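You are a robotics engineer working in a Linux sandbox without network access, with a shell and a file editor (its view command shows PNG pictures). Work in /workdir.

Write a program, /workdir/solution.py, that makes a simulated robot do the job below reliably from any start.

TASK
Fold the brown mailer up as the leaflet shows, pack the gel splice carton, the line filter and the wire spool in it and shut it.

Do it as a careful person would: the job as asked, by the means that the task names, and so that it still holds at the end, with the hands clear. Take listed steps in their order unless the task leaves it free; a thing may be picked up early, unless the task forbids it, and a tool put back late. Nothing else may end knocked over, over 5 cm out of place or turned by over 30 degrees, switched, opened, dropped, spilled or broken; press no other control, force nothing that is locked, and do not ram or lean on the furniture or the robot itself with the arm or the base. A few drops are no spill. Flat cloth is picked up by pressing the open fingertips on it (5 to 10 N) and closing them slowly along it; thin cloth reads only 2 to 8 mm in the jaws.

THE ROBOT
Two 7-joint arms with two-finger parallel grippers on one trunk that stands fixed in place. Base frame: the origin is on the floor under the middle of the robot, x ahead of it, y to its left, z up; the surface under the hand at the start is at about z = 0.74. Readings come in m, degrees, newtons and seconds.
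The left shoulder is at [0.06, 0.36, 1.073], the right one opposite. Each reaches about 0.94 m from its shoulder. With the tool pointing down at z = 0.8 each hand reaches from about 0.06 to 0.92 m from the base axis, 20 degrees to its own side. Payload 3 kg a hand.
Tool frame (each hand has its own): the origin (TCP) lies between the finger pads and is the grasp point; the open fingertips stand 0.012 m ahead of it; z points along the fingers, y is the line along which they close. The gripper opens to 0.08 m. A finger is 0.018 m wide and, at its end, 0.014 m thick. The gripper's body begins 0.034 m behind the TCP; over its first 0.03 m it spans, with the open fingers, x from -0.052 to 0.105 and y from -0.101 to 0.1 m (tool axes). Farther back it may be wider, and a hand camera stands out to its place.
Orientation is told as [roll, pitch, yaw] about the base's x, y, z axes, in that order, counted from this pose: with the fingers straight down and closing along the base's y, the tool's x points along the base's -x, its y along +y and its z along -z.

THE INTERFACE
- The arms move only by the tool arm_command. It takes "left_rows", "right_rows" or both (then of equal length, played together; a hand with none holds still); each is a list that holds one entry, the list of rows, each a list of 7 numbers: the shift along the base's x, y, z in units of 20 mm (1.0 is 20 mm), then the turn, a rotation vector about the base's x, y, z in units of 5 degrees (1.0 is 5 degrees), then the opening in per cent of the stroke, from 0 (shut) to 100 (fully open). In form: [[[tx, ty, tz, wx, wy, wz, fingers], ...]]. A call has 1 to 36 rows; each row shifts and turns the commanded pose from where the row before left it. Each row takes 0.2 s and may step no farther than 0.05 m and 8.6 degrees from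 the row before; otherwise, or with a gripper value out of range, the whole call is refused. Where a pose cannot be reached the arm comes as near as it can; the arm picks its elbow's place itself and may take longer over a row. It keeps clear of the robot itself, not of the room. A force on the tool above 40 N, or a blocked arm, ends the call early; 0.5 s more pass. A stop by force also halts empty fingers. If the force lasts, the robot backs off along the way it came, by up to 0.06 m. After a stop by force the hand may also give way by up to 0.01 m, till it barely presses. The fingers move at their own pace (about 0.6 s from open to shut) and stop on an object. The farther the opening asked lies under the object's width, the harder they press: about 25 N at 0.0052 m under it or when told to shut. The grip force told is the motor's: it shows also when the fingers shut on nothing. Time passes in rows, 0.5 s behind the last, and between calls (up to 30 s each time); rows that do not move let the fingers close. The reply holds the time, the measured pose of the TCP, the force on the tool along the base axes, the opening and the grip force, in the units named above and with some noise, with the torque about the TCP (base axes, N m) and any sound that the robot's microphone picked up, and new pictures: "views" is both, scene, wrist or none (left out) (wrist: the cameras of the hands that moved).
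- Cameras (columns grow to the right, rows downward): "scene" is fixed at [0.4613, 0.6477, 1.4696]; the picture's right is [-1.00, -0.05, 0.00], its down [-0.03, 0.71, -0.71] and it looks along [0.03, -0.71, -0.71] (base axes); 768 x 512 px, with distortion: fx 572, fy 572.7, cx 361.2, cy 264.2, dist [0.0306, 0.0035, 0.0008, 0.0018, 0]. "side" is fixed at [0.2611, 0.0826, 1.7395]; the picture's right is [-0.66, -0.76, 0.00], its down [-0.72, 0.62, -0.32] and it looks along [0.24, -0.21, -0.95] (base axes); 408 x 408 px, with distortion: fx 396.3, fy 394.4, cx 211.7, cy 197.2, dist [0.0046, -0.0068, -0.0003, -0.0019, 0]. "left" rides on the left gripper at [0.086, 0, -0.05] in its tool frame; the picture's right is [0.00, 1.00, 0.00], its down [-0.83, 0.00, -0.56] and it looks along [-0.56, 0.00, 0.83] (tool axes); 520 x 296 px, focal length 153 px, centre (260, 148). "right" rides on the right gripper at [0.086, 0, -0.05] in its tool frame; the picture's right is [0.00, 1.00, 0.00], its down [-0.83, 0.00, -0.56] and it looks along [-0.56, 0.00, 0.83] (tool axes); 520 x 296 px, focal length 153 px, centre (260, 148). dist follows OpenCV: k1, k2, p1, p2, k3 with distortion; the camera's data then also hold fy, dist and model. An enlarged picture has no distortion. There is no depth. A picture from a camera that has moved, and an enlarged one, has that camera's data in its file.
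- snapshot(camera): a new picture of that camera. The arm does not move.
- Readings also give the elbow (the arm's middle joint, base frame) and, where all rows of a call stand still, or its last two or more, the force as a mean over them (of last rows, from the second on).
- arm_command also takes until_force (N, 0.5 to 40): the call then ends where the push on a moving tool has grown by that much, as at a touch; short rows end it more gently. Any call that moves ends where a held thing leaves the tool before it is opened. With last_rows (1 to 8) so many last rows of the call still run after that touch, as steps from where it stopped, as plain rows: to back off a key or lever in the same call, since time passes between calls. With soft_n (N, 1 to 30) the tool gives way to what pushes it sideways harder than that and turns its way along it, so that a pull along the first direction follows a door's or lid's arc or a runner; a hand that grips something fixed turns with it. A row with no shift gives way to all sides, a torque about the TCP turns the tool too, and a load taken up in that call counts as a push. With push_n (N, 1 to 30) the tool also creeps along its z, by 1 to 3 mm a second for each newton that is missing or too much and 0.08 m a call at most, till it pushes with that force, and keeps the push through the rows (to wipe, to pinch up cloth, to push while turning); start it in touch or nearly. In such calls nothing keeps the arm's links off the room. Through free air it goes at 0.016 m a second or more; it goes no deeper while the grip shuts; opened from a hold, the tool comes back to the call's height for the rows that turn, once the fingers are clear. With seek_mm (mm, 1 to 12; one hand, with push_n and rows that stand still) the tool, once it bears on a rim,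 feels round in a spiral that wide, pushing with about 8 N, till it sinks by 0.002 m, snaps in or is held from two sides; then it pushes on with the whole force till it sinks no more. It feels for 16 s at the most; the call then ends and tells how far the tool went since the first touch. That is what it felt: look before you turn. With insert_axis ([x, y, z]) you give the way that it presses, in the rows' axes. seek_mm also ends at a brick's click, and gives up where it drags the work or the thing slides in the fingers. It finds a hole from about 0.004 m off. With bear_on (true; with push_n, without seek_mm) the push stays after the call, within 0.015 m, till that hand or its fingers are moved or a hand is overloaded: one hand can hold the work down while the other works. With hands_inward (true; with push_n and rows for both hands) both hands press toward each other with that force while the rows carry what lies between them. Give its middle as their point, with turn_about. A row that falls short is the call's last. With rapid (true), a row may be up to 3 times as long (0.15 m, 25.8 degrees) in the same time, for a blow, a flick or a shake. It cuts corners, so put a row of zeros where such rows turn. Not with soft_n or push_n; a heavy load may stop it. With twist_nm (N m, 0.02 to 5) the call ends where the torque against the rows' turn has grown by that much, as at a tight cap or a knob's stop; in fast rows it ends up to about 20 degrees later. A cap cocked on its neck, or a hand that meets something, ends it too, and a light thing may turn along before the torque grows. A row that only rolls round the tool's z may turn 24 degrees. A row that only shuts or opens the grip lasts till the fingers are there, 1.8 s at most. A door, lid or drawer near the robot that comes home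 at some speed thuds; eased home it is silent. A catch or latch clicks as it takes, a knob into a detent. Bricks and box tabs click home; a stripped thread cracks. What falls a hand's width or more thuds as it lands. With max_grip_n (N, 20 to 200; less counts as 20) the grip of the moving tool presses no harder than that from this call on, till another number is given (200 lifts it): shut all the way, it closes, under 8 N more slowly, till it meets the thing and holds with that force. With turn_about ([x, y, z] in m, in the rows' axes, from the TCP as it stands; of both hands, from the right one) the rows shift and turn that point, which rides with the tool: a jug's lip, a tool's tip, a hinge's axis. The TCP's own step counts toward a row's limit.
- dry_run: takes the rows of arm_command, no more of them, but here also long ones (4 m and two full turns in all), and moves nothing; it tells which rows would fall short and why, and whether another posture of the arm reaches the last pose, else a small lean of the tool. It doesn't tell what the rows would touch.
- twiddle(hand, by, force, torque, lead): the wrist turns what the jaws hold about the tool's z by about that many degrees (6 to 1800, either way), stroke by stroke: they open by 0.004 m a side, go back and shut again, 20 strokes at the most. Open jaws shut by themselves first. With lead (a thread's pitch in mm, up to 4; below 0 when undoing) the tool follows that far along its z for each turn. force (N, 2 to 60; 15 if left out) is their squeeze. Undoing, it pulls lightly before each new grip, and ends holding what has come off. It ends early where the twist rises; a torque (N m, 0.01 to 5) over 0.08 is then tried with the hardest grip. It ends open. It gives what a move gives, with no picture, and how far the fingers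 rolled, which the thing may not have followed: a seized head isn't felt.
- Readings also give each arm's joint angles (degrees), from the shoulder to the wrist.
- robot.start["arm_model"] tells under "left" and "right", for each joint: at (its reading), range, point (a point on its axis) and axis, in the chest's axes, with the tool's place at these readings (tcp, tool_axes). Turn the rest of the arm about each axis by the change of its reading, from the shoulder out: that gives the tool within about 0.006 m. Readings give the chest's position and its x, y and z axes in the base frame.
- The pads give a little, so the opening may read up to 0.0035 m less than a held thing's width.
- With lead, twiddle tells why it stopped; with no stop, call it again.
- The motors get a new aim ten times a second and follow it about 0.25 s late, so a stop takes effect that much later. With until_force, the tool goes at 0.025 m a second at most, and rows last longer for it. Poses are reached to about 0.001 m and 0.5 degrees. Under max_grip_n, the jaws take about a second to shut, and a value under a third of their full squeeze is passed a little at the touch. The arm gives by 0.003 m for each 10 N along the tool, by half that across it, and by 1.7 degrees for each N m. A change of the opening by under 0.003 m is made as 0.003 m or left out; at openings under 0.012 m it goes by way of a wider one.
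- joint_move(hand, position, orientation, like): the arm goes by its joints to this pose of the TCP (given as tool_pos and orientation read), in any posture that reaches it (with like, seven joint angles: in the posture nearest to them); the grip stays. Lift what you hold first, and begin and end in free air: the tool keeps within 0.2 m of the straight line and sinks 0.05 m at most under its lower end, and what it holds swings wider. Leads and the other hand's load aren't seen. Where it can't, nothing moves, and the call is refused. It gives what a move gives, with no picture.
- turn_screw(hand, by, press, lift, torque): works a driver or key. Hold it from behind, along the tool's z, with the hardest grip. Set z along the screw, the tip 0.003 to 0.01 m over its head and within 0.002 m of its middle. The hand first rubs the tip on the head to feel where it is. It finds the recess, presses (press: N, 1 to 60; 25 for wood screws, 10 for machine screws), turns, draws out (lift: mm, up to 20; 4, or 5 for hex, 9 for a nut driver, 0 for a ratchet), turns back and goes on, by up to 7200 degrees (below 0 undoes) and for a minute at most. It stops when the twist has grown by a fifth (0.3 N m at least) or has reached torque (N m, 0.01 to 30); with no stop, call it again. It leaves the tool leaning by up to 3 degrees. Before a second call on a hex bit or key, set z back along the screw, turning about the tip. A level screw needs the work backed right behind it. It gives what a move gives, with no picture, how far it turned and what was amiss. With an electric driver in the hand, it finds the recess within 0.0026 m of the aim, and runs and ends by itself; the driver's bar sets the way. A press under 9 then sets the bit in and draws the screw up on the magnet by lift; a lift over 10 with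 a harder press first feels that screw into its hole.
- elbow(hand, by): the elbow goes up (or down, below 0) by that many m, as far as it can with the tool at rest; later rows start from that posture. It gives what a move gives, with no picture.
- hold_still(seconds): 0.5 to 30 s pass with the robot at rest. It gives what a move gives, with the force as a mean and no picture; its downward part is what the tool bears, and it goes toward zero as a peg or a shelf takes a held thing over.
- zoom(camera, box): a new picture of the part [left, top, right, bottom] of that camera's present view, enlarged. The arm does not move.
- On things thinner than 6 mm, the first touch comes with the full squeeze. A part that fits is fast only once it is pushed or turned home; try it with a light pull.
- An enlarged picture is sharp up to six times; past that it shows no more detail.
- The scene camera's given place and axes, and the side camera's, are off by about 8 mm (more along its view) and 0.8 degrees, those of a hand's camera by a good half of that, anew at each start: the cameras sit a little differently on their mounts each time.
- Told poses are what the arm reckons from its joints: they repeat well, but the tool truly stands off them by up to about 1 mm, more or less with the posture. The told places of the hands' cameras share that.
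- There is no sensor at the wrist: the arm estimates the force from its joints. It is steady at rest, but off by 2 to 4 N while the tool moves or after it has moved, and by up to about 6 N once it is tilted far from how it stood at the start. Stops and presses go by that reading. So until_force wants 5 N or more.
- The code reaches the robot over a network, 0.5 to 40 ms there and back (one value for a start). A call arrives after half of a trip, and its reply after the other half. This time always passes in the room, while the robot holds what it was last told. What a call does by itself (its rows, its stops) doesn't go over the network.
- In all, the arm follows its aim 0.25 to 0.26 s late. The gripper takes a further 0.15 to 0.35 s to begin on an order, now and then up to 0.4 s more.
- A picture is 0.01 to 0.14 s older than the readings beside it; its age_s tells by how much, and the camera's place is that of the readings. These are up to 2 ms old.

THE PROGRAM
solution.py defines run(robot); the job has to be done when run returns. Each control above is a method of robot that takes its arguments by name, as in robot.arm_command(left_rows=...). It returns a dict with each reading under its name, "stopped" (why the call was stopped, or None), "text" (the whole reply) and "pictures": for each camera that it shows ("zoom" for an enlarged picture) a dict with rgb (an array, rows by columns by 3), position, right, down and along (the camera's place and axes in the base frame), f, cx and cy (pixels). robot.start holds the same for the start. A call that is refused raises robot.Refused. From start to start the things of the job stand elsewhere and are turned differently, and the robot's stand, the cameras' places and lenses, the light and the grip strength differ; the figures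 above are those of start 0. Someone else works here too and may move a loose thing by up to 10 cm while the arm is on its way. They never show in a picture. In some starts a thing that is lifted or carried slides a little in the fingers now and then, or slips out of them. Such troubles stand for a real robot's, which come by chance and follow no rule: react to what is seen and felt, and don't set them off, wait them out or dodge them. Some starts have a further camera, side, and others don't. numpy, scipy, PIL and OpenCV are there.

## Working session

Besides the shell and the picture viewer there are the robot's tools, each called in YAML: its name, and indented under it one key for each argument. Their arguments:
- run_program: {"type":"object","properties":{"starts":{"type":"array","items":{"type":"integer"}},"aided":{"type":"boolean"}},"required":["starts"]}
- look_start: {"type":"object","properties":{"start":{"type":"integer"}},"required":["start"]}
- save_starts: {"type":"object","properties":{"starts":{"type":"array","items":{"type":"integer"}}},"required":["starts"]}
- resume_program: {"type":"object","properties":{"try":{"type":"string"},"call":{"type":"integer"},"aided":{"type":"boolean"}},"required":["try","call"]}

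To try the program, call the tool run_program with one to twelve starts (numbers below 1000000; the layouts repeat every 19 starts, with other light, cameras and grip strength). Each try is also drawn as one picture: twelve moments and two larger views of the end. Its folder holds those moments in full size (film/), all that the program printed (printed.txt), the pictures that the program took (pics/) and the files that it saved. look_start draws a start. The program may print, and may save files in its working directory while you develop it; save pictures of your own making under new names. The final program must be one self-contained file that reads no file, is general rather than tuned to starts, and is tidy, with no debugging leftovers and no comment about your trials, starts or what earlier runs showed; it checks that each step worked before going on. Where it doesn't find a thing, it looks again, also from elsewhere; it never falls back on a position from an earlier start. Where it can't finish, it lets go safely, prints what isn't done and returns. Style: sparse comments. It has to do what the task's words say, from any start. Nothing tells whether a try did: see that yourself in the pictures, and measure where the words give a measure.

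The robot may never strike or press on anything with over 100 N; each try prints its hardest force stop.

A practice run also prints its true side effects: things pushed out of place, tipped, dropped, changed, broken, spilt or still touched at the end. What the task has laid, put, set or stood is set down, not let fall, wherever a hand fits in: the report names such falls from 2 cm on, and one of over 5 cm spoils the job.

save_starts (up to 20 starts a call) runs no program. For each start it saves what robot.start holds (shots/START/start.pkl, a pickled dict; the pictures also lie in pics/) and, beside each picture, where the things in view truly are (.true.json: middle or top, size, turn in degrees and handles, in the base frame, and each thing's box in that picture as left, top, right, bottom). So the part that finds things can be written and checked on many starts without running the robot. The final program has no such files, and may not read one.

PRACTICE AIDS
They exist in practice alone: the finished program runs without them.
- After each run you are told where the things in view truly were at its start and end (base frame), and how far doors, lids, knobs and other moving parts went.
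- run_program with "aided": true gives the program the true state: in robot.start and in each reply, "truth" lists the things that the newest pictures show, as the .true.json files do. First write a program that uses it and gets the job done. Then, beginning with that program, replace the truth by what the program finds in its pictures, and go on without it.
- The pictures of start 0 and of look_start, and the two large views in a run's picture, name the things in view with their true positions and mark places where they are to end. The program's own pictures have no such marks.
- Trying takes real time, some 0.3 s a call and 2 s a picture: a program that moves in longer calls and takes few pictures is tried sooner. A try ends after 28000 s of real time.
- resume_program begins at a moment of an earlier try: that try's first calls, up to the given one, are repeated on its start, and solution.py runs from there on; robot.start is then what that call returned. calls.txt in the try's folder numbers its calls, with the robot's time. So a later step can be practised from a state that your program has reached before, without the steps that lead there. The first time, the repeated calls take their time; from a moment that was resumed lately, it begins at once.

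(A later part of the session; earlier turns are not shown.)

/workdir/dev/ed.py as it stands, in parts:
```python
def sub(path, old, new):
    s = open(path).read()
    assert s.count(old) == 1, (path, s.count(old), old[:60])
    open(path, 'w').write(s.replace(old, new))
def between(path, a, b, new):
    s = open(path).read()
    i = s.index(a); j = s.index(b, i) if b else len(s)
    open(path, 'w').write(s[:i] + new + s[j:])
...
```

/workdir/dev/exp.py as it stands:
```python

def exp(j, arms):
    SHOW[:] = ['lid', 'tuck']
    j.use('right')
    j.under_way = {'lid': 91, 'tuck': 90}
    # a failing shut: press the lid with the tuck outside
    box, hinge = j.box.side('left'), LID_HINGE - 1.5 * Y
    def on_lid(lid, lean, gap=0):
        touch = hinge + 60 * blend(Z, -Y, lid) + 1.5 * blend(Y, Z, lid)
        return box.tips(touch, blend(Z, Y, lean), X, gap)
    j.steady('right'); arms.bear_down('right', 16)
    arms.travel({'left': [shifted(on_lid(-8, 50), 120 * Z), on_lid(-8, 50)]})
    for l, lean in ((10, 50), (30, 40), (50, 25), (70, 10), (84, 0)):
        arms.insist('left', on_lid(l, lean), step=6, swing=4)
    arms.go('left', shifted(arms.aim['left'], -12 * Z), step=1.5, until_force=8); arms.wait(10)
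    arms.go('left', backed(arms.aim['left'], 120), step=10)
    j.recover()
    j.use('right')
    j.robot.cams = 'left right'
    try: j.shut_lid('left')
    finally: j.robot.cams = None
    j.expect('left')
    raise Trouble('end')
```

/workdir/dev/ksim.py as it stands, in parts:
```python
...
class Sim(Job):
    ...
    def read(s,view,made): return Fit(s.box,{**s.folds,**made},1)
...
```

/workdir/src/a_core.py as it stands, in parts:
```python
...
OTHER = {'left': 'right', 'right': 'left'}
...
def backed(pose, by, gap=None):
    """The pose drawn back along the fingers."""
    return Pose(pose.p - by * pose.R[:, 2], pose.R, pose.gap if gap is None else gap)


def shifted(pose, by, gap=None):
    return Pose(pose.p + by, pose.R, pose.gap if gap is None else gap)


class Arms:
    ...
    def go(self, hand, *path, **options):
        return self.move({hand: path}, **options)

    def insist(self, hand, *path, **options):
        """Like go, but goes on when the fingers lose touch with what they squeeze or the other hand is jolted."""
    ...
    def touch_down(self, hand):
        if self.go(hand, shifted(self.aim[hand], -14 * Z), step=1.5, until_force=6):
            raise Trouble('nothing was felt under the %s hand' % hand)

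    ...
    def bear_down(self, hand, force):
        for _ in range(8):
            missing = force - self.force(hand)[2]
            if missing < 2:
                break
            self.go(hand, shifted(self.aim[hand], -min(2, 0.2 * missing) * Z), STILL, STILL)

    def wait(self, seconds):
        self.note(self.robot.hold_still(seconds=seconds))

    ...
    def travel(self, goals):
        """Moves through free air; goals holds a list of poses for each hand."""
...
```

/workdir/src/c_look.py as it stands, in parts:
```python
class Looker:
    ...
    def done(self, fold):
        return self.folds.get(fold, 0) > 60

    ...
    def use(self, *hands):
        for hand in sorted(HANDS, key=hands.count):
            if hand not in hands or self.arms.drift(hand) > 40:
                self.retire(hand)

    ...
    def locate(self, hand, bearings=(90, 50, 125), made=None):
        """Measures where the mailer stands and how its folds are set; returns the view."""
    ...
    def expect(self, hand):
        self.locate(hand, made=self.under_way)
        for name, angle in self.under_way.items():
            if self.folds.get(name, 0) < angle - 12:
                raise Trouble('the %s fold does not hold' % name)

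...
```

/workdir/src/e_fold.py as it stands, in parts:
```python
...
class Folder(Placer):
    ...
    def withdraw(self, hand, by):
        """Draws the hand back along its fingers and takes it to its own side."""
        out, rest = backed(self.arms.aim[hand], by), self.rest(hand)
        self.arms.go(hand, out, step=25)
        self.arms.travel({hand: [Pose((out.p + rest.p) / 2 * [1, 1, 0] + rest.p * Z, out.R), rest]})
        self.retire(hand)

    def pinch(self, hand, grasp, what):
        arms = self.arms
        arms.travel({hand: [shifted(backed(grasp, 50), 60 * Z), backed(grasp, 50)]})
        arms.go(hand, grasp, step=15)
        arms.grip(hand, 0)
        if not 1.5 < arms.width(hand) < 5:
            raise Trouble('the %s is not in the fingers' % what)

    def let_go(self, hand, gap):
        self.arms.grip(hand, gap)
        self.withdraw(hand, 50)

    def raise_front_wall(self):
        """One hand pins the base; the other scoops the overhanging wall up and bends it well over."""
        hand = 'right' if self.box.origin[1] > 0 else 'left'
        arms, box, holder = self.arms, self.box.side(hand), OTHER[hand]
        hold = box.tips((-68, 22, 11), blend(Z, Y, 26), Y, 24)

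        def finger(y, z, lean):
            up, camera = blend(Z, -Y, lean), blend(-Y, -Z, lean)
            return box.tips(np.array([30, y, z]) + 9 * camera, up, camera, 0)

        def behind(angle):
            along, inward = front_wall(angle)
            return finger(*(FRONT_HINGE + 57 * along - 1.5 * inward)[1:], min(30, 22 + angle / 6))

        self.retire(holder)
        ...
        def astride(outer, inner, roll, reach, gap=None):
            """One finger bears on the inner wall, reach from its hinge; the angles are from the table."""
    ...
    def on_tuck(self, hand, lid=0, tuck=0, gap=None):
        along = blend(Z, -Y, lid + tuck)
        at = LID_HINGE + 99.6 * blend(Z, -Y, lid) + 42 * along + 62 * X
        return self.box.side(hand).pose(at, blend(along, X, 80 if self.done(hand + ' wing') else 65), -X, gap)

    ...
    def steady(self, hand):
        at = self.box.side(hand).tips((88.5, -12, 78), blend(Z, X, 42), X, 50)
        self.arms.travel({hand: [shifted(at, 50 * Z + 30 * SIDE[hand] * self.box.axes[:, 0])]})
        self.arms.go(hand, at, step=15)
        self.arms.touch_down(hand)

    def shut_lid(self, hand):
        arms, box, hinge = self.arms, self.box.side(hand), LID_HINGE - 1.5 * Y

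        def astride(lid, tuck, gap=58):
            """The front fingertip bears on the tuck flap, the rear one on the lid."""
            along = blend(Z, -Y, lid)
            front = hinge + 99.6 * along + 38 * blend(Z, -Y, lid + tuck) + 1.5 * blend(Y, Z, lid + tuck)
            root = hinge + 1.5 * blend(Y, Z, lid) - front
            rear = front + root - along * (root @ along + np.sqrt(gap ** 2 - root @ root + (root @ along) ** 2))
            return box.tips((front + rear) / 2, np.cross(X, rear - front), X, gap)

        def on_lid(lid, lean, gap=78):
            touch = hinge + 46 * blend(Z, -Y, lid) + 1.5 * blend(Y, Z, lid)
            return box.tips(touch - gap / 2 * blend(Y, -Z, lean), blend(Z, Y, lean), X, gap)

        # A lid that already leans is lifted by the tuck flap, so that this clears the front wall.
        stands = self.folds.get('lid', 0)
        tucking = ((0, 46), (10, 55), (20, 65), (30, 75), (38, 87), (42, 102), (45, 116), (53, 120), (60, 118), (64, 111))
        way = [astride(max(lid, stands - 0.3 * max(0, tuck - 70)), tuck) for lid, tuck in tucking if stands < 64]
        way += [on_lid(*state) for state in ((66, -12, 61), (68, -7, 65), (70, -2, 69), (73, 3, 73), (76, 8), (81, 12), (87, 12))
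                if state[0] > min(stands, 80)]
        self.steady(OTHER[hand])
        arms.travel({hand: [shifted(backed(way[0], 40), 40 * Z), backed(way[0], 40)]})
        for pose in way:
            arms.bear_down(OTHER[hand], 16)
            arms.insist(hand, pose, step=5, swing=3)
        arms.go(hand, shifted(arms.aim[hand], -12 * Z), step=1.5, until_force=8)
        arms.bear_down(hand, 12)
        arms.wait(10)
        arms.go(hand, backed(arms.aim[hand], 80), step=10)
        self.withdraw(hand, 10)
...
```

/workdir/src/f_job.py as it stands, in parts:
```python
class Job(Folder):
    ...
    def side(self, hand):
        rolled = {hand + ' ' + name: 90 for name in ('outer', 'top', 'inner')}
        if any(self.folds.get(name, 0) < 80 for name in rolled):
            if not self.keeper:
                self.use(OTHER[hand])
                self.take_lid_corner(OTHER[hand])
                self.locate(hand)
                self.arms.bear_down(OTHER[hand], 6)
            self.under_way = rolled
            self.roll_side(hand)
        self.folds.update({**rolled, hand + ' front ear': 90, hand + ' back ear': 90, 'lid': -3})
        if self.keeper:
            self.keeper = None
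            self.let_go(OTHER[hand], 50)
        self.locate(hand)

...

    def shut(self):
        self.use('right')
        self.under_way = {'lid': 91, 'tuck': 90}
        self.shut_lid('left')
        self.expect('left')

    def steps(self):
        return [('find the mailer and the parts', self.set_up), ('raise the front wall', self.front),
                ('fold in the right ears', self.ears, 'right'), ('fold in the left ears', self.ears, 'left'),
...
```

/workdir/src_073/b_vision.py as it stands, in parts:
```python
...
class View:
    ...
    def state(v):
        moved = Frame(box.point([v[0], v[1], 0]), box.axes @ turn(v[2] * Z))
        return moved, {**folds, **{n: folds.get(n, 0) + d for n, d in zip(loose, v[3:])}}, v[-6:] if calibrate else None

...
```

```bash
cd /workdir && python3 - <<'E'
exec(open('dev/ed.py').read())
sub(E,'''        self.arms.go(hand, at, step=15)
        self.arms.touch_down(hand)
''','''        self.arms.go(hand, at, step=15)
        self.arms.touch_down(hand)
        self.arms.bear_down(hand, 16)

    def reopen_lid(self, hand):
        """Stands up a lid whose tuck flap lies outside the front wall, and bends the flap afresh."""
        arms, lid, tuck = self.arms, self.folds['lid'], self.folds.get('tuck', 0)
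        self.steady(OTHER[hand])
        self.pinch(hand, self.on_tuck(hand, lid, tuck, 50), 'tuck flap')
        for goal in ((-28, tuck), (0, 88), (5, 55)):
            arms.bear_down(OTHER[hand], 16)
            arms.insist(hand, *[self.on_tuck(hand, *state) for state in np.linspace((lid, tuck), goal, 16)[1:]])
            arms.wait(5)
            lid, tuck = goal
        self.let_go(hand, 50)
        self.withdraw(OTHER[hand], 40)
''')
between(E,'''        # A lid that already leans''','''        self.steady(OTHER[hand])
        arms.travel({hand: [shifted(backed(way[0]''','''        tucking = ((0, 46), (10, 55), (20, 65), (30, 75), (38, 87), (42, 102), (45, 116), (53, 120), (60, 118), (64, 111))
        pressing = ((66, -12, 61), (68, -7, 65), (70, -2, 69), (73, 3, 73), (76, 8), (81, 12), (87, 12))
        stands = min(80, self.folds.get('lid', 0))
        way = [astride(*state) for state in tucking if state[0] > stands - 10 and stands < 64]
        way += [on_lid(*state) for state in pressing if state[0] > stands]
''')
sub(F,'''    def shut(self):
        self.use('right')
''','''    def shut(self):
        self.use('right')
        if self.folds.get('lid', 0) > 25 and not (self.done('lid') and self.done('tuck')):
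            self.under_way = {'lid': 5, 'tuck': 47}
            self.reopen_lid('right')
            self.locate('right', made=self.under_way)
            self.use('right')
''')
E
sed -n '/def steady/,$p' src/e_fold.py; cat dev/ed.py; cat dev/ksim.py
```

```text
    def steady(self, hand):
        at = self.box.side(hand).tips((88.5, -12, 78), blend(Z, X, 42), X, 50)
        self.arms.travel({hand: [shifted(at, 50 * Z + 30 * SIDE[hand] * self.box.axes[:, 0])]})
        self.arms.go(hand, at, step=15)
        self.arms.touch_down(hand)
        self.arms.bear_down(hand, 16)

    def reopen_lid(self, hand):
        """Stands up a lid whose tuck flap lies outside the front wall, and bends the flap afresh."""
        arms, lid, tuck = self.arms, self.folds['lid'], self.folds.get('tuck', 0)
        self.steady(OTHER[hand])
        self.pinch(hand, self.on_tuck(hand, lid, tuck, 50), 'tuck flap')
        for goal in ((-28, tuck), (0, 88), (5, 55)):
            arms.bear_down(OTHER[hand], 16)
            arms.insist(hand, *[self.on_tuck(hand, *state) for state in np.linspace((lid, tuck), goal, 16)[1:]])
            arms.wait(5)
            lid, tuck = goal
        self.let_go(hand, 50)
        self.withdraw(OTHER[hand], 40)

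    def shut_lid(self, hand):
        arms, box, hinge = self.arms, self.box.side(hand), LID_HINGE - 1.5 * Y

        def astride(lid, tuck, gap=58):
            """The front fingertip bears on the tuck flap, the rear one on the lid."""
            along = blend(Z, -Y, lid)
            front = hinge + 99.6 * along + 38 * blend(Z, -Y, lid + tuck) + 1.5 * blend(Y, Z, lid + tuck)
            root = hinge + 1.5 * blend(Y, Z, lid) - front
            rear = front + root - along * (root @ along + np.sqrt(gap ** 2 - root @ root + (root @ along) ** 2))
            return box.tips((front + rear) / 2, np.cross(X, rear - front), X, gap)

        def on_lid(lid, lean, gap=78):
            touch = hinge + 46 * blend(Z, -Y, lid) + 1.5 * blend(Y, Z, lid)
            return box.tips(touch - gap / 2 * blend(Y, -Z, lean), blend(Z, Y, lean), X, gap)

        tucking = ((0, 46), (10, 55), (20, 65), (30, 75), (38, 87), (42, 102), (45, 116), (53, 120), (60, 118), (64, 111))
        pressing = ((66, -12, 61), (68, -7, 65), (70, -2, 69), (73, 3, 73), (76, 8), (81, 12), (87, 12))
        stands = min(80, self.folds.get('lid', 0))
        way = [astride(*state) for state in tucking if state[0] > stands - 10 and stands < 64]
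        way += [on_lid(*state) for state in pressing if state[0] > stands]
        self.steady(OTHER[hand])
        arms.travel({hand: [shifted(backed(way[0], 40), 40 * Z), backed(way[0], 40)]})
        for pose in way:
            arms.bear_down(OTHER[hand], 16)
            arms.insist(hand, pose, step=5, swing=3)
        arms.go(hand, shifted(arms.aim[hand], -12 * Z), step=1.5, until_force=8)
        arms.bear_down(hand, 12)
        arms.wait(10)
        arms.go(hand, backed(arms.aim[hand], 80), step=10)
        self.withdraw(hand, 10)
        self.withdraw(OTHER[hand], 40)
def sub(path, old, new):
    s = open(path).read()
    assert s.count(old) == 1, (path, s.count(old), old[:60])
    open(path, 'w').write(s.replace(old, new))
def between(path, a, b, new):
    s = open(path).read()
    i = s.index(a); j = s.index(b, i) if b else len(s)
    open(path, 'w').write(s[:i] + new + s[j:])
A, B, C, D, E, F = ['src/%s.py' % n for n in ('a_core', 'b_vision', 'c_look', 'd_place', 'e_fold', 'f_job')]
H = 'dev/hook.py'
import sys, glob, traceback, os
os.environ['OMP_NUM_THREADS']='1'; os.environ['OPENBLAS_NUM_THREADS']='1'
exec(open('/workdir/dev/kin.py').read())
for f in sorted(glob.glob('/workdir/src/[b-f]_*.py')): exec(open(f).read())
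sys.path.insert(0,'/workdir/dev'); from layouts import layout
TAB={0:(-332,412,286),1:(-332,404,235),2:(-332,412,387),3:(-380,364,287),4:(-332,412,336),5:(-388,356,335),6:(-332,412,286),7:(-436,308,336),8:(-388,356,336),9:(-332,404,237),10:(-436,308,285),11:(-284,460,235),12:(-332,412,335),13:(-332,412,237),14:(-332,404,237),15:(-436,308,286),16:(-436,308,234),17:(-380,364,286),18:(-428,316,286)}
class Kin:
    class Refused(Exception): pass
    def __init__(s, i):
        st=pickle.load(open(f'/workdir/shots/{i%19}/start.pkl','rb'))
        s.q={h:np.array(st[h+'_joint angles']) for h in HANDS}; s.aim={h:fk(h,s.q[h])[0] for h in HANDS}; s.gap={h:80 for h in HANDS}
        s.start=s.reply(); s.rec={}; s.step=''; s.rows=0; s.jm=0; s.trace=[]
    def reply(s,text='',stopped=None):
        o={'text':text,'stopped':stopped}
        for h in HANDS:
            p=s.aim[h]; o.update({h+'_tool_pos':p.p/1000,h+'_orientation':Rotation.from_matrix(p.R@DOWN).as_euler('xyz',degrees=True),h+'_width':(s.gap[h]+2.7)/1000,h+'_contact_force':[0,0,0],h+'_joint angles':list(s.q[h])})
        return o
    def hold_still(s,**k): return s.reply()
    def check(s,h):
        q=s.q[h]; m=np.minimum(q-LIM[:,0],LIM[:,1]-q); p,J,P=fk(h,q); m[3]*=2
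        err=np.linalg.norm(p.p-s.aim[h].p)+np.linalg.norm(rotvec(p.R@s.aim[h].R.T))
        v=m.min()-(err if err>1 else 0); k=(s.step,h)
        if v<s.rec.get(k,(999,))[0]: s.rec[k]=(v,m.argmin()+1,q.round().astype(int),[f.name for f in traceback.extract_stack()][5:-3])
        if hasattr(s,'edge'):
            z=p.R[:,2]; x=p.R[:,0]; y=p.R[:,1]; balls=[(p.p-d*z,r) for d,r in ((0,25),(100,45),(160,50),(207,55),(260,50))]+[(P[4],60),((P[4]+p.p-207*z)/2,55),(p.p+86*x-55*z,22),(p.p+80*y-60*z,30),(p.p-80*y-60*z,30)]
            a=np.array([s.edge+436,740.]); d=np.array([193,265.]); c=min((np.linalg.norm(b[[0,2]]-a-d*np.clip((b[[0,2]]-a)@d/(d@d),0,1))-r,n) for n,(b,r) in enumerate(balls) if abs(b[1]-s.mid)<290+r) if abs(p.p[1]-s.mid)<290 else (999,0)
            if c[0]<s.leaf.get(k,(999,))[0]: s.leaf[k]=(c[0],c[1],p.p.round(),[f.name for f in traceback.extract_stack()][5:-3])
        s.trace.append((s.step,h,q.copy(),P[3],s.aim[h]))
    def arm_command(s,**k):
        for h in HANDS:
            for r in (k.get(h+'_rows') or [[]])[0]:
                s.gap[h]=r[6]*.8; s.rows+=1
                if not any(r[:6]): continue
                s.aim[h]=Pose(s.aim[h].p+20*np.array(r[:3]),turn(5*np.array(r[3:6]))@s.aim[h].R)
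                s.q[h]=ik(h,s.q[h],s.aim[h],it=3); s.check(h)
        return s.reply('click' if 'push_n' in k else '')
    def joint_move(s,hand,position,orientation,like):
        pose=Pose(1000*np.array(position),Rotation.from_euler('xyz',orientation,degrees=True).as_matrix()@DOWN); q=np.array(like,float); a=fk(hand,q)[0]
        for t in np.linspace(.1,1,10): q=ik(hand,q,Pose(a.p+t*(pose.p-a.p),turn(t*rotvec(pose.R@a.R.T))@a.R),it=2)
        for _ in range(25): q=ik(hand,q,pose,bias=lambda q:0.5*(np.array(like)-q),it=2)
        s.q[hand]=q; s.aim[hand]=pose; s.jm+=1; s.check(hand); return s.reply()
Arms.touch_down=lambda s,h: None
Arms.bear_down=lambda s,h,f: None
class Sim(Job):
    def view(s,h): return None
    def survey(s):
        l,r,e=TAB[s.i%19]; s.table=Table(Frame.on_table(e,0,-90),l,r); T=layout(s.i%19); m=T['brown mailer']
        s.box=Frame.on_table(*np.array(m['centre'][:2])*1000,m['yaw'])
        s.arms.travel({h:[Frame.on_table(500,0,-90).side(h).pose((180,0,440),blend(Z,Y,15),-Y,80)] for h in HANDS})
        for h in HANDS:
            s.arms.travel({OTHER[h]:[s.rest(OTHER[h])]}); [s.look(h,s.box.point(BLANK_MIDDLE),b) for b in (-20,100)]
        for p in PARTS: t=T[p.name]; g=np.random.default_rng([s.i,PARTS.index(p)]); d=g.uniform(-60,60,3)*(s.i>18); c=np.array(t['centre'][:2])*1000+d[:2]; s.places[p]=Frame.on_table(max(c[0],e+40),c[1],t['yaw']+3*d[2])
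    def spot(s,*a): return True
    def read(s,view,made): return Fit(s.box,{**s.folds,**made},1)
    def sees_inside(s,p,h): s.locate(h); return True
    def push(s,p):
        super().push(p); o,a=p.poses[-1]; s.box=Frame.on_table(*s.table.frame.point(spatial(np.array(o)))[:2],s.table.frame.yaw+np.degrees(a))
def sim(i,J=Sim):
    r=Kin(i); j=J(r); j.i=i; r.edge=TAB[i%19][2]; r.leaf={}; r.mid=-(TAB[i%19][0]+TAB[i%19][1])/2+40
    for name,f,*a in j.steps():
        r.step=name
        try: f(*a)
        except Trouble as t: print(i,name,t)
    return r
def one(i):
    r=sim(i); return i,{**r.rec,**{('LEAF',*k):(v[0],*v[1:]) for k,v in r.leaf.items()}},r.rows,r.jm
if __name__=='__main__':
    from multiprocessing import Pool
    thr=float(sys.argv[1]); res=Pool(2).map(one,[int(a) for a in sys.argv[2:]] or range(19))
    for k in dict.fromkeys(k for _,rec,_,_ in res for k in rec):
        v=sorted(((rec[k],i) for i,rec,_,_ in res if k in rec),key=lambda x:x[0][0])
        if v[0][0][0]<thr: print(k, ' '.join('%d:j%d=%.0f'%(i,x[1],x[0]) for x,i in v[:6] if x[0]<thr), v[0][0][2], '/'.join(v[0][0][3][-4:]))
    print('rows',[r[2] for r in res],'joint moves',[r[3] for r in res])
```

```bash
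cd /workdir && python3 - <<'E'
exec(open('dev/ed.py').read())
sub(E,'''        way = [astride(*state) for state in tucking if state[0] > stands - 10 and stands < 64]
''','''        way = [] if self.done('lid') else [astride(*state) for state in tucking if state[0] > stands - 10]
''')
sub('dev/exp.py','''    j.use('right')
    j.robot.cams = 'left right'
    try: j.shut_lid('left')
    finally: j.robot.cams = None
    j.expect('left')
''','''    j.shut()
''')
s=open('dev/ksim.py').read()
if 'REOPEN' not in s:
    s=s.replace("        r.step=name\n","        r.step=name\n        if name=='shut the lid' and os.environ.get('REOPEN'): j.folds.update(lid=53,tuck=40)\n")
    open('dev/ksim.py','w').write(s)
E
REOPEN=1 timeout 550 python3 dev/ksim.py 10 $(seq 0 18); TRACE="{'shut_lid':'left right','reopen_lid':'left right'}" EXP=1 dev/mk 11 11 75 422 45
```

```text
('raise the front wall', 'left') 18:j4=9 10:j4=10 [ -3 -11  16 169   8  23   6] place_blank/push/push/travel
('fold in the right ears', 'right') 11:j4=9 [ 76  11 -31 169  -7  -3 -37] sim/ears/fold_front_ear/go
('shut the lid', 'right') 11:j4=0 13:j4=4 1:j4=5 14:j4=5 9:j4=5 16:j4=10 [ 23 -21   1 174  98  52 -34] shut/reopen_lid/pinch/travel
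('LEAF', 'raise the front wall', 'right') 16:j0=5 7:j0=5 [ 648. -174.  761.] front/place_blank/set_aside/go
('LEAF', 'pack the line filter', 'right') 16:j0=5 7:j0=5 [ 648. -174.  761.] sim/pack/take/go
('LEAF', 'pack the wire spool', 'left') 5:j8=-29 10:j8=-20 6:j8=5 [789. 245. 760.] sim/pack/take/go
rows [2165, 2134, 2732, 2464, 2119, 2262, 2551, 2294, 2138, 2122, 2293, 2103, 2420, 2100, 2138, 2205, 2231, 2205, 2134] joint moves [14, 11, 17, 14, 12, 12, 15, 14, 13, 11, 12, 9, 13, 11, 10, 13, 14, 11, 10]
```

```bash
cd /workdir && python3 - <<'E'
exec(open('dev/ed.py').read())
sub(F,'''            self.under_way = {'lid': 5, 'tuck': 47}
            self.reopen_lid('right')
            self.locate('right', made=self.under_way)
            self.use('right')
''','''            hand = 'right' if self.box.origin[1] > 0 else 'left'
            self.under_way = {'lid': 5, 'tuck': 47}
            self.reopen_lid(hand)
            self.locate(hand, made=self.under_way)
''')
sub(F,'''    def shut(self):
        self.use('right')
''','''    def shut(self):
''')
sub(F,'''            self.under_way = {'lid': 5, 'tuck': 47}
''','''            self.use(OTHER[hand])
            self.under_way = {'lid': 5, 'tuck': 47}
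''')
sub(F,'''        self.under_way = {'lid': 91, 'tuck': 90}
''','''        self.use('right')
        self.under_way = {'lid': 91, 'tuck': 90}
''')
E
sed -n '/def shut/,/def steps/p' src/f_job.py; REOPEN=1 timeout 550 python3 dev/ksim.py 10 $(seq 0 18) | grep shut; TRACE="{'shut_lid':'left right','reopen_lid':'left right'}" EXP=1 dev/mk 11 11 75 422 45
```

```text
    def shut(self):
        if self.folds.get('lid', 0) > 25 and not (self.done('lid') and self.done('tuck')):
            hand = 'right' if self.box.origin[1] > 0 else 'left'
            self.use(OTHER[hand])
            self.under_way = {'lid': 5, 'tuck': 47}
            self.reopen_lid(hand)
            self.locate(hand, made=self.under_way)
        self.use('right')
        self.under_way = {'lid': 91, 'tuck': 90}
        self.shut_lid('left')
        self.expect('left')

    def steps(self):
('shut the lid', 'left') 1:j4=5 9:j4=6 14:j4=6 13:j4=6 [ 29 -19   2 172 104  48 -35] shut/reopen_lid/pinch/travel
('shut the lid', 'right') 16:j4=10 [ 28 -17   8 169 109  46 -36] shut/reopen_lid/pinch/travel
```

resume_program:
  try: "075_start45"
  call: 422
  aided: true

```text
start 45: the program ran to its end; ended at 939 s after 240 calls; force stops 0; side effects: none; picture: runs/081_start45/film.png
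truly, at the start (base frame, m): brown mailer middle [0.491, 0.126, 0.741], turned -83.0 degrees; gel splice carton middle [0.482, -0.224, 0.748], turned 7.0 degrees; brown mailer inside top [0.495, 0.127, 0.743], turned -83.0 degrees; line filter middle [0.631, -0.098, 0.749], turned 33.0 degrees; wire spool middle [0.671, 0.369, 0.748], turned -129.0 degrees; brown mailer right inner wall middle [0.515, -0.067, 0.741], turned to -0.0 degrees (shut 90.0, open 0.0); brown mailer right wall top middle [0.51, -0.031, 0.741], turned to -0.0 degrees (shut 90.0, open 0.0); brown mailer right outer wall middle [0.506, 0.005, 0.741], turned to -0.0 degrees (shut 90.0, open 0.0); brown mailer right back ear middle [0.587, 0.03, 0.741], turned to 0.0 degrees (shut 90.0, open 0.0); brown mailer left inner wall middle [0.467, 0.32, 0.741], turned to -0.0 degrees (shut 90.0, open 0.0); brown mailer left back ear middle [0.56, 0.243, 0.741], turned to 0.0 degrees (shut 90.0, open 0.0); brown mailer left wall top middle [0.471, 0.284, 0.741], turned to -0.0 degrees (shut 90.0, open 0.0); brown mailer left lid wing middle [0.645, 0.248, 0.741], turned to 0.0 degrees (shut 90.0, open 0.0); brown mailer right front ear middle [0.421, 0.009, 0.741], turned to -0.0 degrees (shut 90.0, open 0.0); brown mailer left outer wall middle [0.476, 0.247, 0.741], turned to -0.0 degrees (shut 90.0, open 0.0); brown mailer right lid wing middle [0.67, 0.046, 0.741], turned to 0.0 degrees (shut 90.0, open 0.0)
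truly, at the end (base frame, m): brown mailer middle [0.43, 0.032, 0.741], turned -86.0 degrees; brown mailer left wall top middle [0.424, 0.117, 0.808], turned to 91.6 degrees (shut 90.0, open 0.0); brown mailer lid middle [0.431, 0.032, 0.806], turned to 91.5 degrees (shut 90.0, open 0.0); brown mailer left lid wing middle [0.426, 0.108, 0.782], turned to 92.7 degrees (shut 90.0, open 0.0); brown mailer left inner wall middle [0.424, 0.113, 0.776], turned to 87.8 degrees (shut 90.0, open 0.0); brown mailer left outer wall middle [0.424, 0.12, 0.775], turned to 89.6 degrees (shut 90.0, open 0.0); brown mailer right wall top middle [0.437, -0.053, 0.808], turned to 92.9 degrees (shut 90.0, open 0.0); brown mailer back wall middle [0.481, 0.036, 0.775], turned to 91.1 degrees (shut 90.0, open 0.0); brown mailer front wall middle [0.378, 0.028, 0.775], turned to 89.3 degrees (shut 90.0, open 0.0); brown mailer right outer wall middle [0.437, -0.056, 0.775], turned to 89.6 degrees (shut 90.0, open 0.0); brown mailer right inner wall middle [0.436, -0.049, 0.776], turned to 86.5 degrees (shut 90.0, open 0.0)
truly, parts that move: brown mailer right inner wall turns from 90 (shut) to 0 (open) degrees: -0 at the start, -0 to 86.5 on the way, 86.5 at the end; brown mailer right wall top turns from 90 (shut) to 0 (open) degrees: -0 at the start, -0 to 93.4 on the way, 92.9 at the end; brown mailer right outer wall turns from 90 (shut) to 0 (open) degrees: -0 at the start, -0 to 90.4 on the way, 89.6 at the end; brown mailer right back ear turns from 90 (shut) to 0 (open) degrees: 0 at the start, 0 to 0 on the way, 0 at the end; brown mailer left inner wall turns from 90 (shut) to 0 (open) degrees: -0 at the start, -0 to 87.8 on the way, 87.8 at the end; brown mailer left back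 ear turns from 90 (shut) to 0 (open) degrees: 0 at the start, 0 to 0 on the way, 0 at the end; brown mailer left wall top turns from 90 (shut) to 0 (open) degrees: -0 at the start, -0 to 92 on the way, 91.6 at the end; brown mailer left lid wing turns from 90 (shut) to 0 (open) degrees: 0 at the start, 0 to 92.9 on the way, 92.7 at the end
TROUBLE 662 Trouble('end') ['exp:1649']
```

```bash
cd /workdir && dev/lg | cut -c1-260 | sed -e 's/ LIW=[0-9]*//; s/ RIW=[0-9]*//; s/ [LR]WT=[0-9]*//g; s/ [LR]I=[0-9]*//g; s/ [LR]T=[0-9]*//g' | awk 'NR<14 || NR%2==0 || /seen|!|PRINT/'
```

```text
runs/081_start45
   ! 426 row 9 (right hand): the force on the tool changed by as much as
   ! 438 row 5 (left hand): the force on the tool changed by as much as 
448 seen [-30.7 92.4] 4.0 a0.99 m0 err [0.1 -2.3] 0.1 front=90/90 back=91/91 lid=53/53 RW=94/93 LW=95/93 tuck=41/36 g[23 4 11]1 l[-24 1 12]-0 w[23 -3 28]81
.452 l[-127 -13 137] w49.7/0 F[0 0 -2] r[305 -43 240] w50.0/0 F[1 2 0] box [0 2 1] -0.1 t0 front=90 back=91 lid=53 tuck=36 LW=93 RW=93 lid@[1 12 98] tuck@[ 0 -58 127]
.455 l[-97 -13 86] w49.7/0 F[-1 -1 1] r[305 -43 240] w50.0/0 F[1 3 0] box [0 2 1] -0.1 t0 front=90 back=91 lid=53 tuck=36 LW=93 RW=93 lid@[1 12 98] tuck@[ 0 -58 127]
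   ! 456 row 9 (left hand): the force on the tool changed by as much as 
.458 l[-97 -13 79] w49.7/0 F[0 0 1] r[305 -43 240] w50.0/0 F[1 2 0] box [0 2 1] -0.1 t0 front=90 back=91 lid=53 tuck=36 LW=93 RW=93 lid@[1 12 98] tuck@[ 0 -58 127]
.461 l[-97 -12 78] w49.7/1 F[0 0 5] r[306 -43 240] w50.0/0 F[1 2 0] box [0 2 1] -0.1 t0 front=90 back=91 lid=53 tuck=36 LW=93 RW=93 lid@[1 12 98] tuck@[ 0 -58 127]
.464 l[-97 -12 78] w49.7/0 F[-1 -2 11] r[306 -43 240] w50.0/0 F[1 2 0] box [0 2 1] -0.1 t0 front=90 back=91 lid=53 tuck=36 LW=93 RW=93 lid@[1 12 98] tuck@[ 0 -58 127]
.467 l[-97 -12 78] w49.7/0 F[-1 -2 11] r[306 -43 240] w50.0/0 F[1 2 0] box [0 2 1] -0.1 t0 front=90 back=91 lid=53 tuck=36 LW=93 RW=93 lid@[1 12 98] tuck@[ 0 -58 127]
.470 l[-97 -12 77] w49.7/1 F[-1 -2 13] r[306 -43 240] w50.0/0 F[1 2 0] box [0 2 1] -0.1 t0 front=90 back=91 lid=53 tuck=36 LW=93 RW=93 lid@[1 12 98] tuck@[ 0 -58 127]
.473 l[-97 -12 77] w49.7/0 F[-1 -2 13] r[306 -43 240] w50.0/0 F[1 2 0] box [0 2 1] -0.1 t0 front=90 back=91 lid=53 tuck=36 LW=93 RW=93 lid@[1 12 98] tuck@[ 0 -58 127]
.476 l[-97 -12 77] w49.7/0 F[-3 0 14] r[306 -43 240] w50.0/0 F[1 2 0] box [0 2 1] -0.1 t0 front=90 back=91 lid=53 tuck=36 LW=93 RW=93 lid@[1 12 98] tuck@[ 0 -58 127]
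.482 l[-97 -12 77] w49.7/0 F[-2 -1 14] r[62 -70 125] w50.0/0 F[0 1 -5] box [1 2 1] -0.1 t0 front=90 lid=53 tuck=36 LW=93 RW=93 lid@[1 12 98] tuck@[ 1 -58 127]
.488 l[-97 -12 76] w49.7/0 F[-1 -1 16] r[62 -70 125] w2.8/28 F[0 2 -4] box [1 2 1] -0.1 t0 front=90 lid=52 tuck=40 LW=93 RW=93 lid@[1 12 98] tuck@[ 1 -58 126]
.495 l[-98 -12 76] w49.7/0 F[-3 -1 14] r[63 90 199] w2.8/28 F[2 3 3] box [1 2 1] -0.1 t0 front=90 back=89 lid=-26 tuck=40 LW=93 RW=93 lid@[ 1 77 113] tuck@[ 1 92 187]
.501 l[-98 -12 76] w49.7/0 F[-3 -4 17] r[63 90 199] w2.8/28 F[2 3 3] box [1 2 1] -0.1 t0 front=90 back=89 lid=-26 tuck=40 LW=93 RW=93 lid@[ 1 77 113] tuck@[ 1 92 187]
.508 l[-98 -11 75] w49.7/0 F[-3 -2 16] r[63 6 189] w2.8/27 F[4 1 -2] box [1 3 2] -0.1 t0 front=90 back=90 lid=8 tuck=53 LW=93 RW=93 lid@[ 1 48 118] tuck@[ 1 16 182]
.515 l[-98 -11 75] w49.7/0 F[-4 -2 16] r[112 -1 193] w49.7/0 F[0 1 -3] box [1 3 1] -0.1 t0 front=90 back=90 lid=6 tuck=50 LW=93 RW=93 lid@[ 1 50 118] tuck@[ 1 20 184]
.521 l[-123 -12 99] w49.7/0 F[1 0 -2] r[305 -43 240] w49.7/0 F[2 0 -1] box [1 3 1] -0.1 t0 front=90 back=90 lid=6 tuck=50 LW=93 RW=93 lid@[ 1 50 118] tuck@[ 1 20 184]
527 seen [-29.7 94.4] 4.0 a0.98 m523 err [0.2 -1.3] 0.0 front=90/90 back=90/90 lid=6/6 RW=93/93 LW=95/93 tuck=48/50 g[23 3 11]1 l[-24 0 12]-0 w[22 -4 28]81
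.533 l[-315 0 241] w49.7/0 F[2 1 1] r[96 -14 86] w49.7/0 F[0 2 -1] box [0 1 1] -0.0 t0 front=90 back=90 lid=6 tuck=50 LW=93 RW=93 lid@[ 0 48 118] tuck@[ 0 18 184]
   ! 534 row 8 (right hand): the force on the tool changed by as much as
.536 l[-315 0 241] w49.7/0 F[2 1 1] r[96 -14 80] w49.7/0 F[1 2 -1] box [0 1 1] -0.0 t0 front=90 back=90 lid=6 tuck=50 LW=93 RW=93 lid@[ 0 48 118] tuck@[ 0 18 184]
.542 l[-315 0 241] w49.7/0 F[2 1 0] r[96 -13 79] w49.7/0 F[1 0 9] box [0 1 1] -0.0 t0 front=90 back=90 lid=6 tuck=50 LW=93 RW=93 lid@[ 0 48 118] tuck@[ 0 18 184]
.548 l[-315 0 241] w49.7/0 F[2 1 1] r[97 -13 78] w49.7/0 F[1 2 11] box [0 1 1] -0.0 t0 front=90 back=90 lid=6 tuck=50 LW=93 RW=93 lid@[ 0 48 118] tuck@[ 0 18 184]
.554 l[-315 0 241] w49.7/0 F[2 1 1] r[98 -13 77] w49.7/0 F[2 1 15] box [0 1 1] -0.0 t0 front=90 back=90 lid=6 tuck=50 LW=93 RW=93 lid@[ 0 48 118] tuck@[ 0 18 185]
.560 l[-1 85 196] w57.7/0 F[1 -1 0] r[98 -13 76] w49.7/0 F[4 0 16] box [0 1 1] -0.0 t0 front=90 back=90 lid=6 tuck=50 LW=93 RW=93 lid@[ 0 48 118] tuck@[ 0 18 185]
.566 l[-1 50 177] w57.7/0 F[2 2 -1] r[98 -13 76] w49.7/1 F[3 1 15] box [0 1 1] -0.0 t0 front=90 back=90 lid=6 tuck=50 LW=93 RW=93 lid@[ 0 48 118] tuck@[ 0 18 185]
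.572 l[-1 30 171] w57.7/0 F[2 2 1] r[98 -13 76] w49.7/0 F[3 0 17] box [0 1 1] -0.0 t0 front=90 back=90 lid=12 tuck=51 LW=93 RW=93 lid@[ 0 43 117] tuck@[ 0 6 180]
.578 l[ 0 -4 149] w57.7/0 F[1 1 3] r[98 -12 76] w49.7/0 F[4 0 17] box [0 1 1] -0.0 t0 front=90 back=90 lid=33 tuck=68 LW=93 RW=93 lid@[ 0 26 110] tuck@[ 0 -31 146]
.584 l[ 0 -9 123] w58.1/1 F[1 -2 4] r[98 -12 76] w49.7/0 F[3 0 17] box [0 1 1] -0.0 t0 front=90 back=90 lid=45 tuck=97 LW=93 RW=93 lid@[ 0 18 104] tuck@[-1 -35 116]
.590 l[ 0 -6 104] w58.1/1 F[1 -1 5] r[98 -12 76] w49.7/1 F[3 1 17] box [0 1 1] -0.0 t0 front=90 back=90 lid=54 tuck=116 LW=93 RW=93 lid@[0 13 98] tuck@[ 0 -32 97]
.596 l[ 0 -18 95] w58.1/2 F[2 2 2] r[99 -12 75] w49.7/1 F[3 2 15] box [0 2 1] -0.0 t0 front=90 back=91 lid=62 tuck=110 LW=93 RW=93 lid@[-1 7 91] tuck@[ 0 -41 84]
.602 l[ 0 -21 96] w61.6/2 F[0 5 3] r[98 -12 75] w49.7/0 F[4 1 15] box [-1 1 1] -0.0 t0 front=90 back=91 lid=62 tuck=107 LW=93 RW=93 lid@[-1 7 91] tuck@[ 0 -42 84]
.608 l[ 0 -25 98] w69.6/1 F[1 4 1] r[98 -12 75] w49.7/1 F[4 2 14] box [-1 1 1] -0.0 t0 front=90 back=91 lid=67 tuck=106 LW=93 RW=93 lid@[-1 5 87] tuck@[ 0 -44 76]
.614 l[ 0 -29 100] w78.4/1 F[3 4 2] r[98 -13 75] w49.7/0 F[4 1 14] box [-1 1 1] -0.0 t0 front=90 back=91 lid=73 tuck=103 LW=93 RW=93 lid@[-1 3 82] tuck@[ 0 -46 66]
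.620 l[ 0 -29 98] w78.0/1 F[2 2 3] r[98 -13 75] w49.7/0 F[4 1 15] box [-1 1 1] -0.0 t0 front=90 back=91 lid=78 tuck=100 LW=93 RW=93 lid@[-1 2 78] tuck@[-1 -47 57]
   ! 624 row 7 (left hand): the force on the tool changed by as much as 
.629 l[ 0 -30 90] w77.7/0 F[3 0 5] r[99 -12 76] w49.7/0 F[1 1 2] box [-1 1 1] -0.0 t0 front=89 back=91 lid=92 tuck=88 LW=93 RW=93 lid@[-1 1 66] tuck@[-2 -48 34]
.635 l[ 0 -30 89] w77.3/0 F[2 -2 10] r[99 -12 76] w49.7/0 F[1 2 1] box [-1 1 1] -0.0 t0 front=89 back=91 lid=92 tuck=88 LW=93 RW=93 lid@[-1 1 66] tuck@[-2 -48 34]
.641 l[ 0 -30 89] w77.0/0 F[2 -2 10] r[99 -12 76] w49.7/0 F[1 2 1] box [-1 1 1] -0.0 t0 front=89 back=91 lid=92 tuck=88 LW=93 RW=93 lid@[-1 1 66] tuck@[-2 -48 34]
.648 l[-1 -13 173] w78.0/0 F[2 1 -1] r[99 -12 76] w49.7/0 F[1 2 2] box [-1 1 1] -0.0 t0 front=89 back=91 lid=92 tuck=88 LW=93 RW=93 lid@[-1 2 66] tuck@[-2 -47 34]
.655 l[-313 2 240] w78.0/0 F[4 0 0] r[125 -12 104] w49.7/0 F[-1 4 -3] box [-2 1 1] -0.0 t0 front=89 back=91 lid=92 tuck=88 LW=93 RW=93 lid@[-2 2 66] tuck@[-2 -48 34]
joint_move 660 right [-7.0, -27.6, 21.6, 159.5, 13.6, 46.9, -41.8] [7.6, -25.9, 6.1, 159.5, 3.7, 46.4, -34.4]
662 seen [-30.7 95.3] 4.4 a1.00 m0 err [1.2 -0.5] 0.4 front=90/89 back=91/91 lid=84/92 RW=93 LW=95/93 tuck=90/88 g[22 3 11]2 l[-25 -1 12]-0 w[21 -5 28]81
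TROUBLE 662 Trouble('end') ['exp:1649']
```

```bash
cd /workdir && dev/mk 0 11
```

```text
undefined exp run
```

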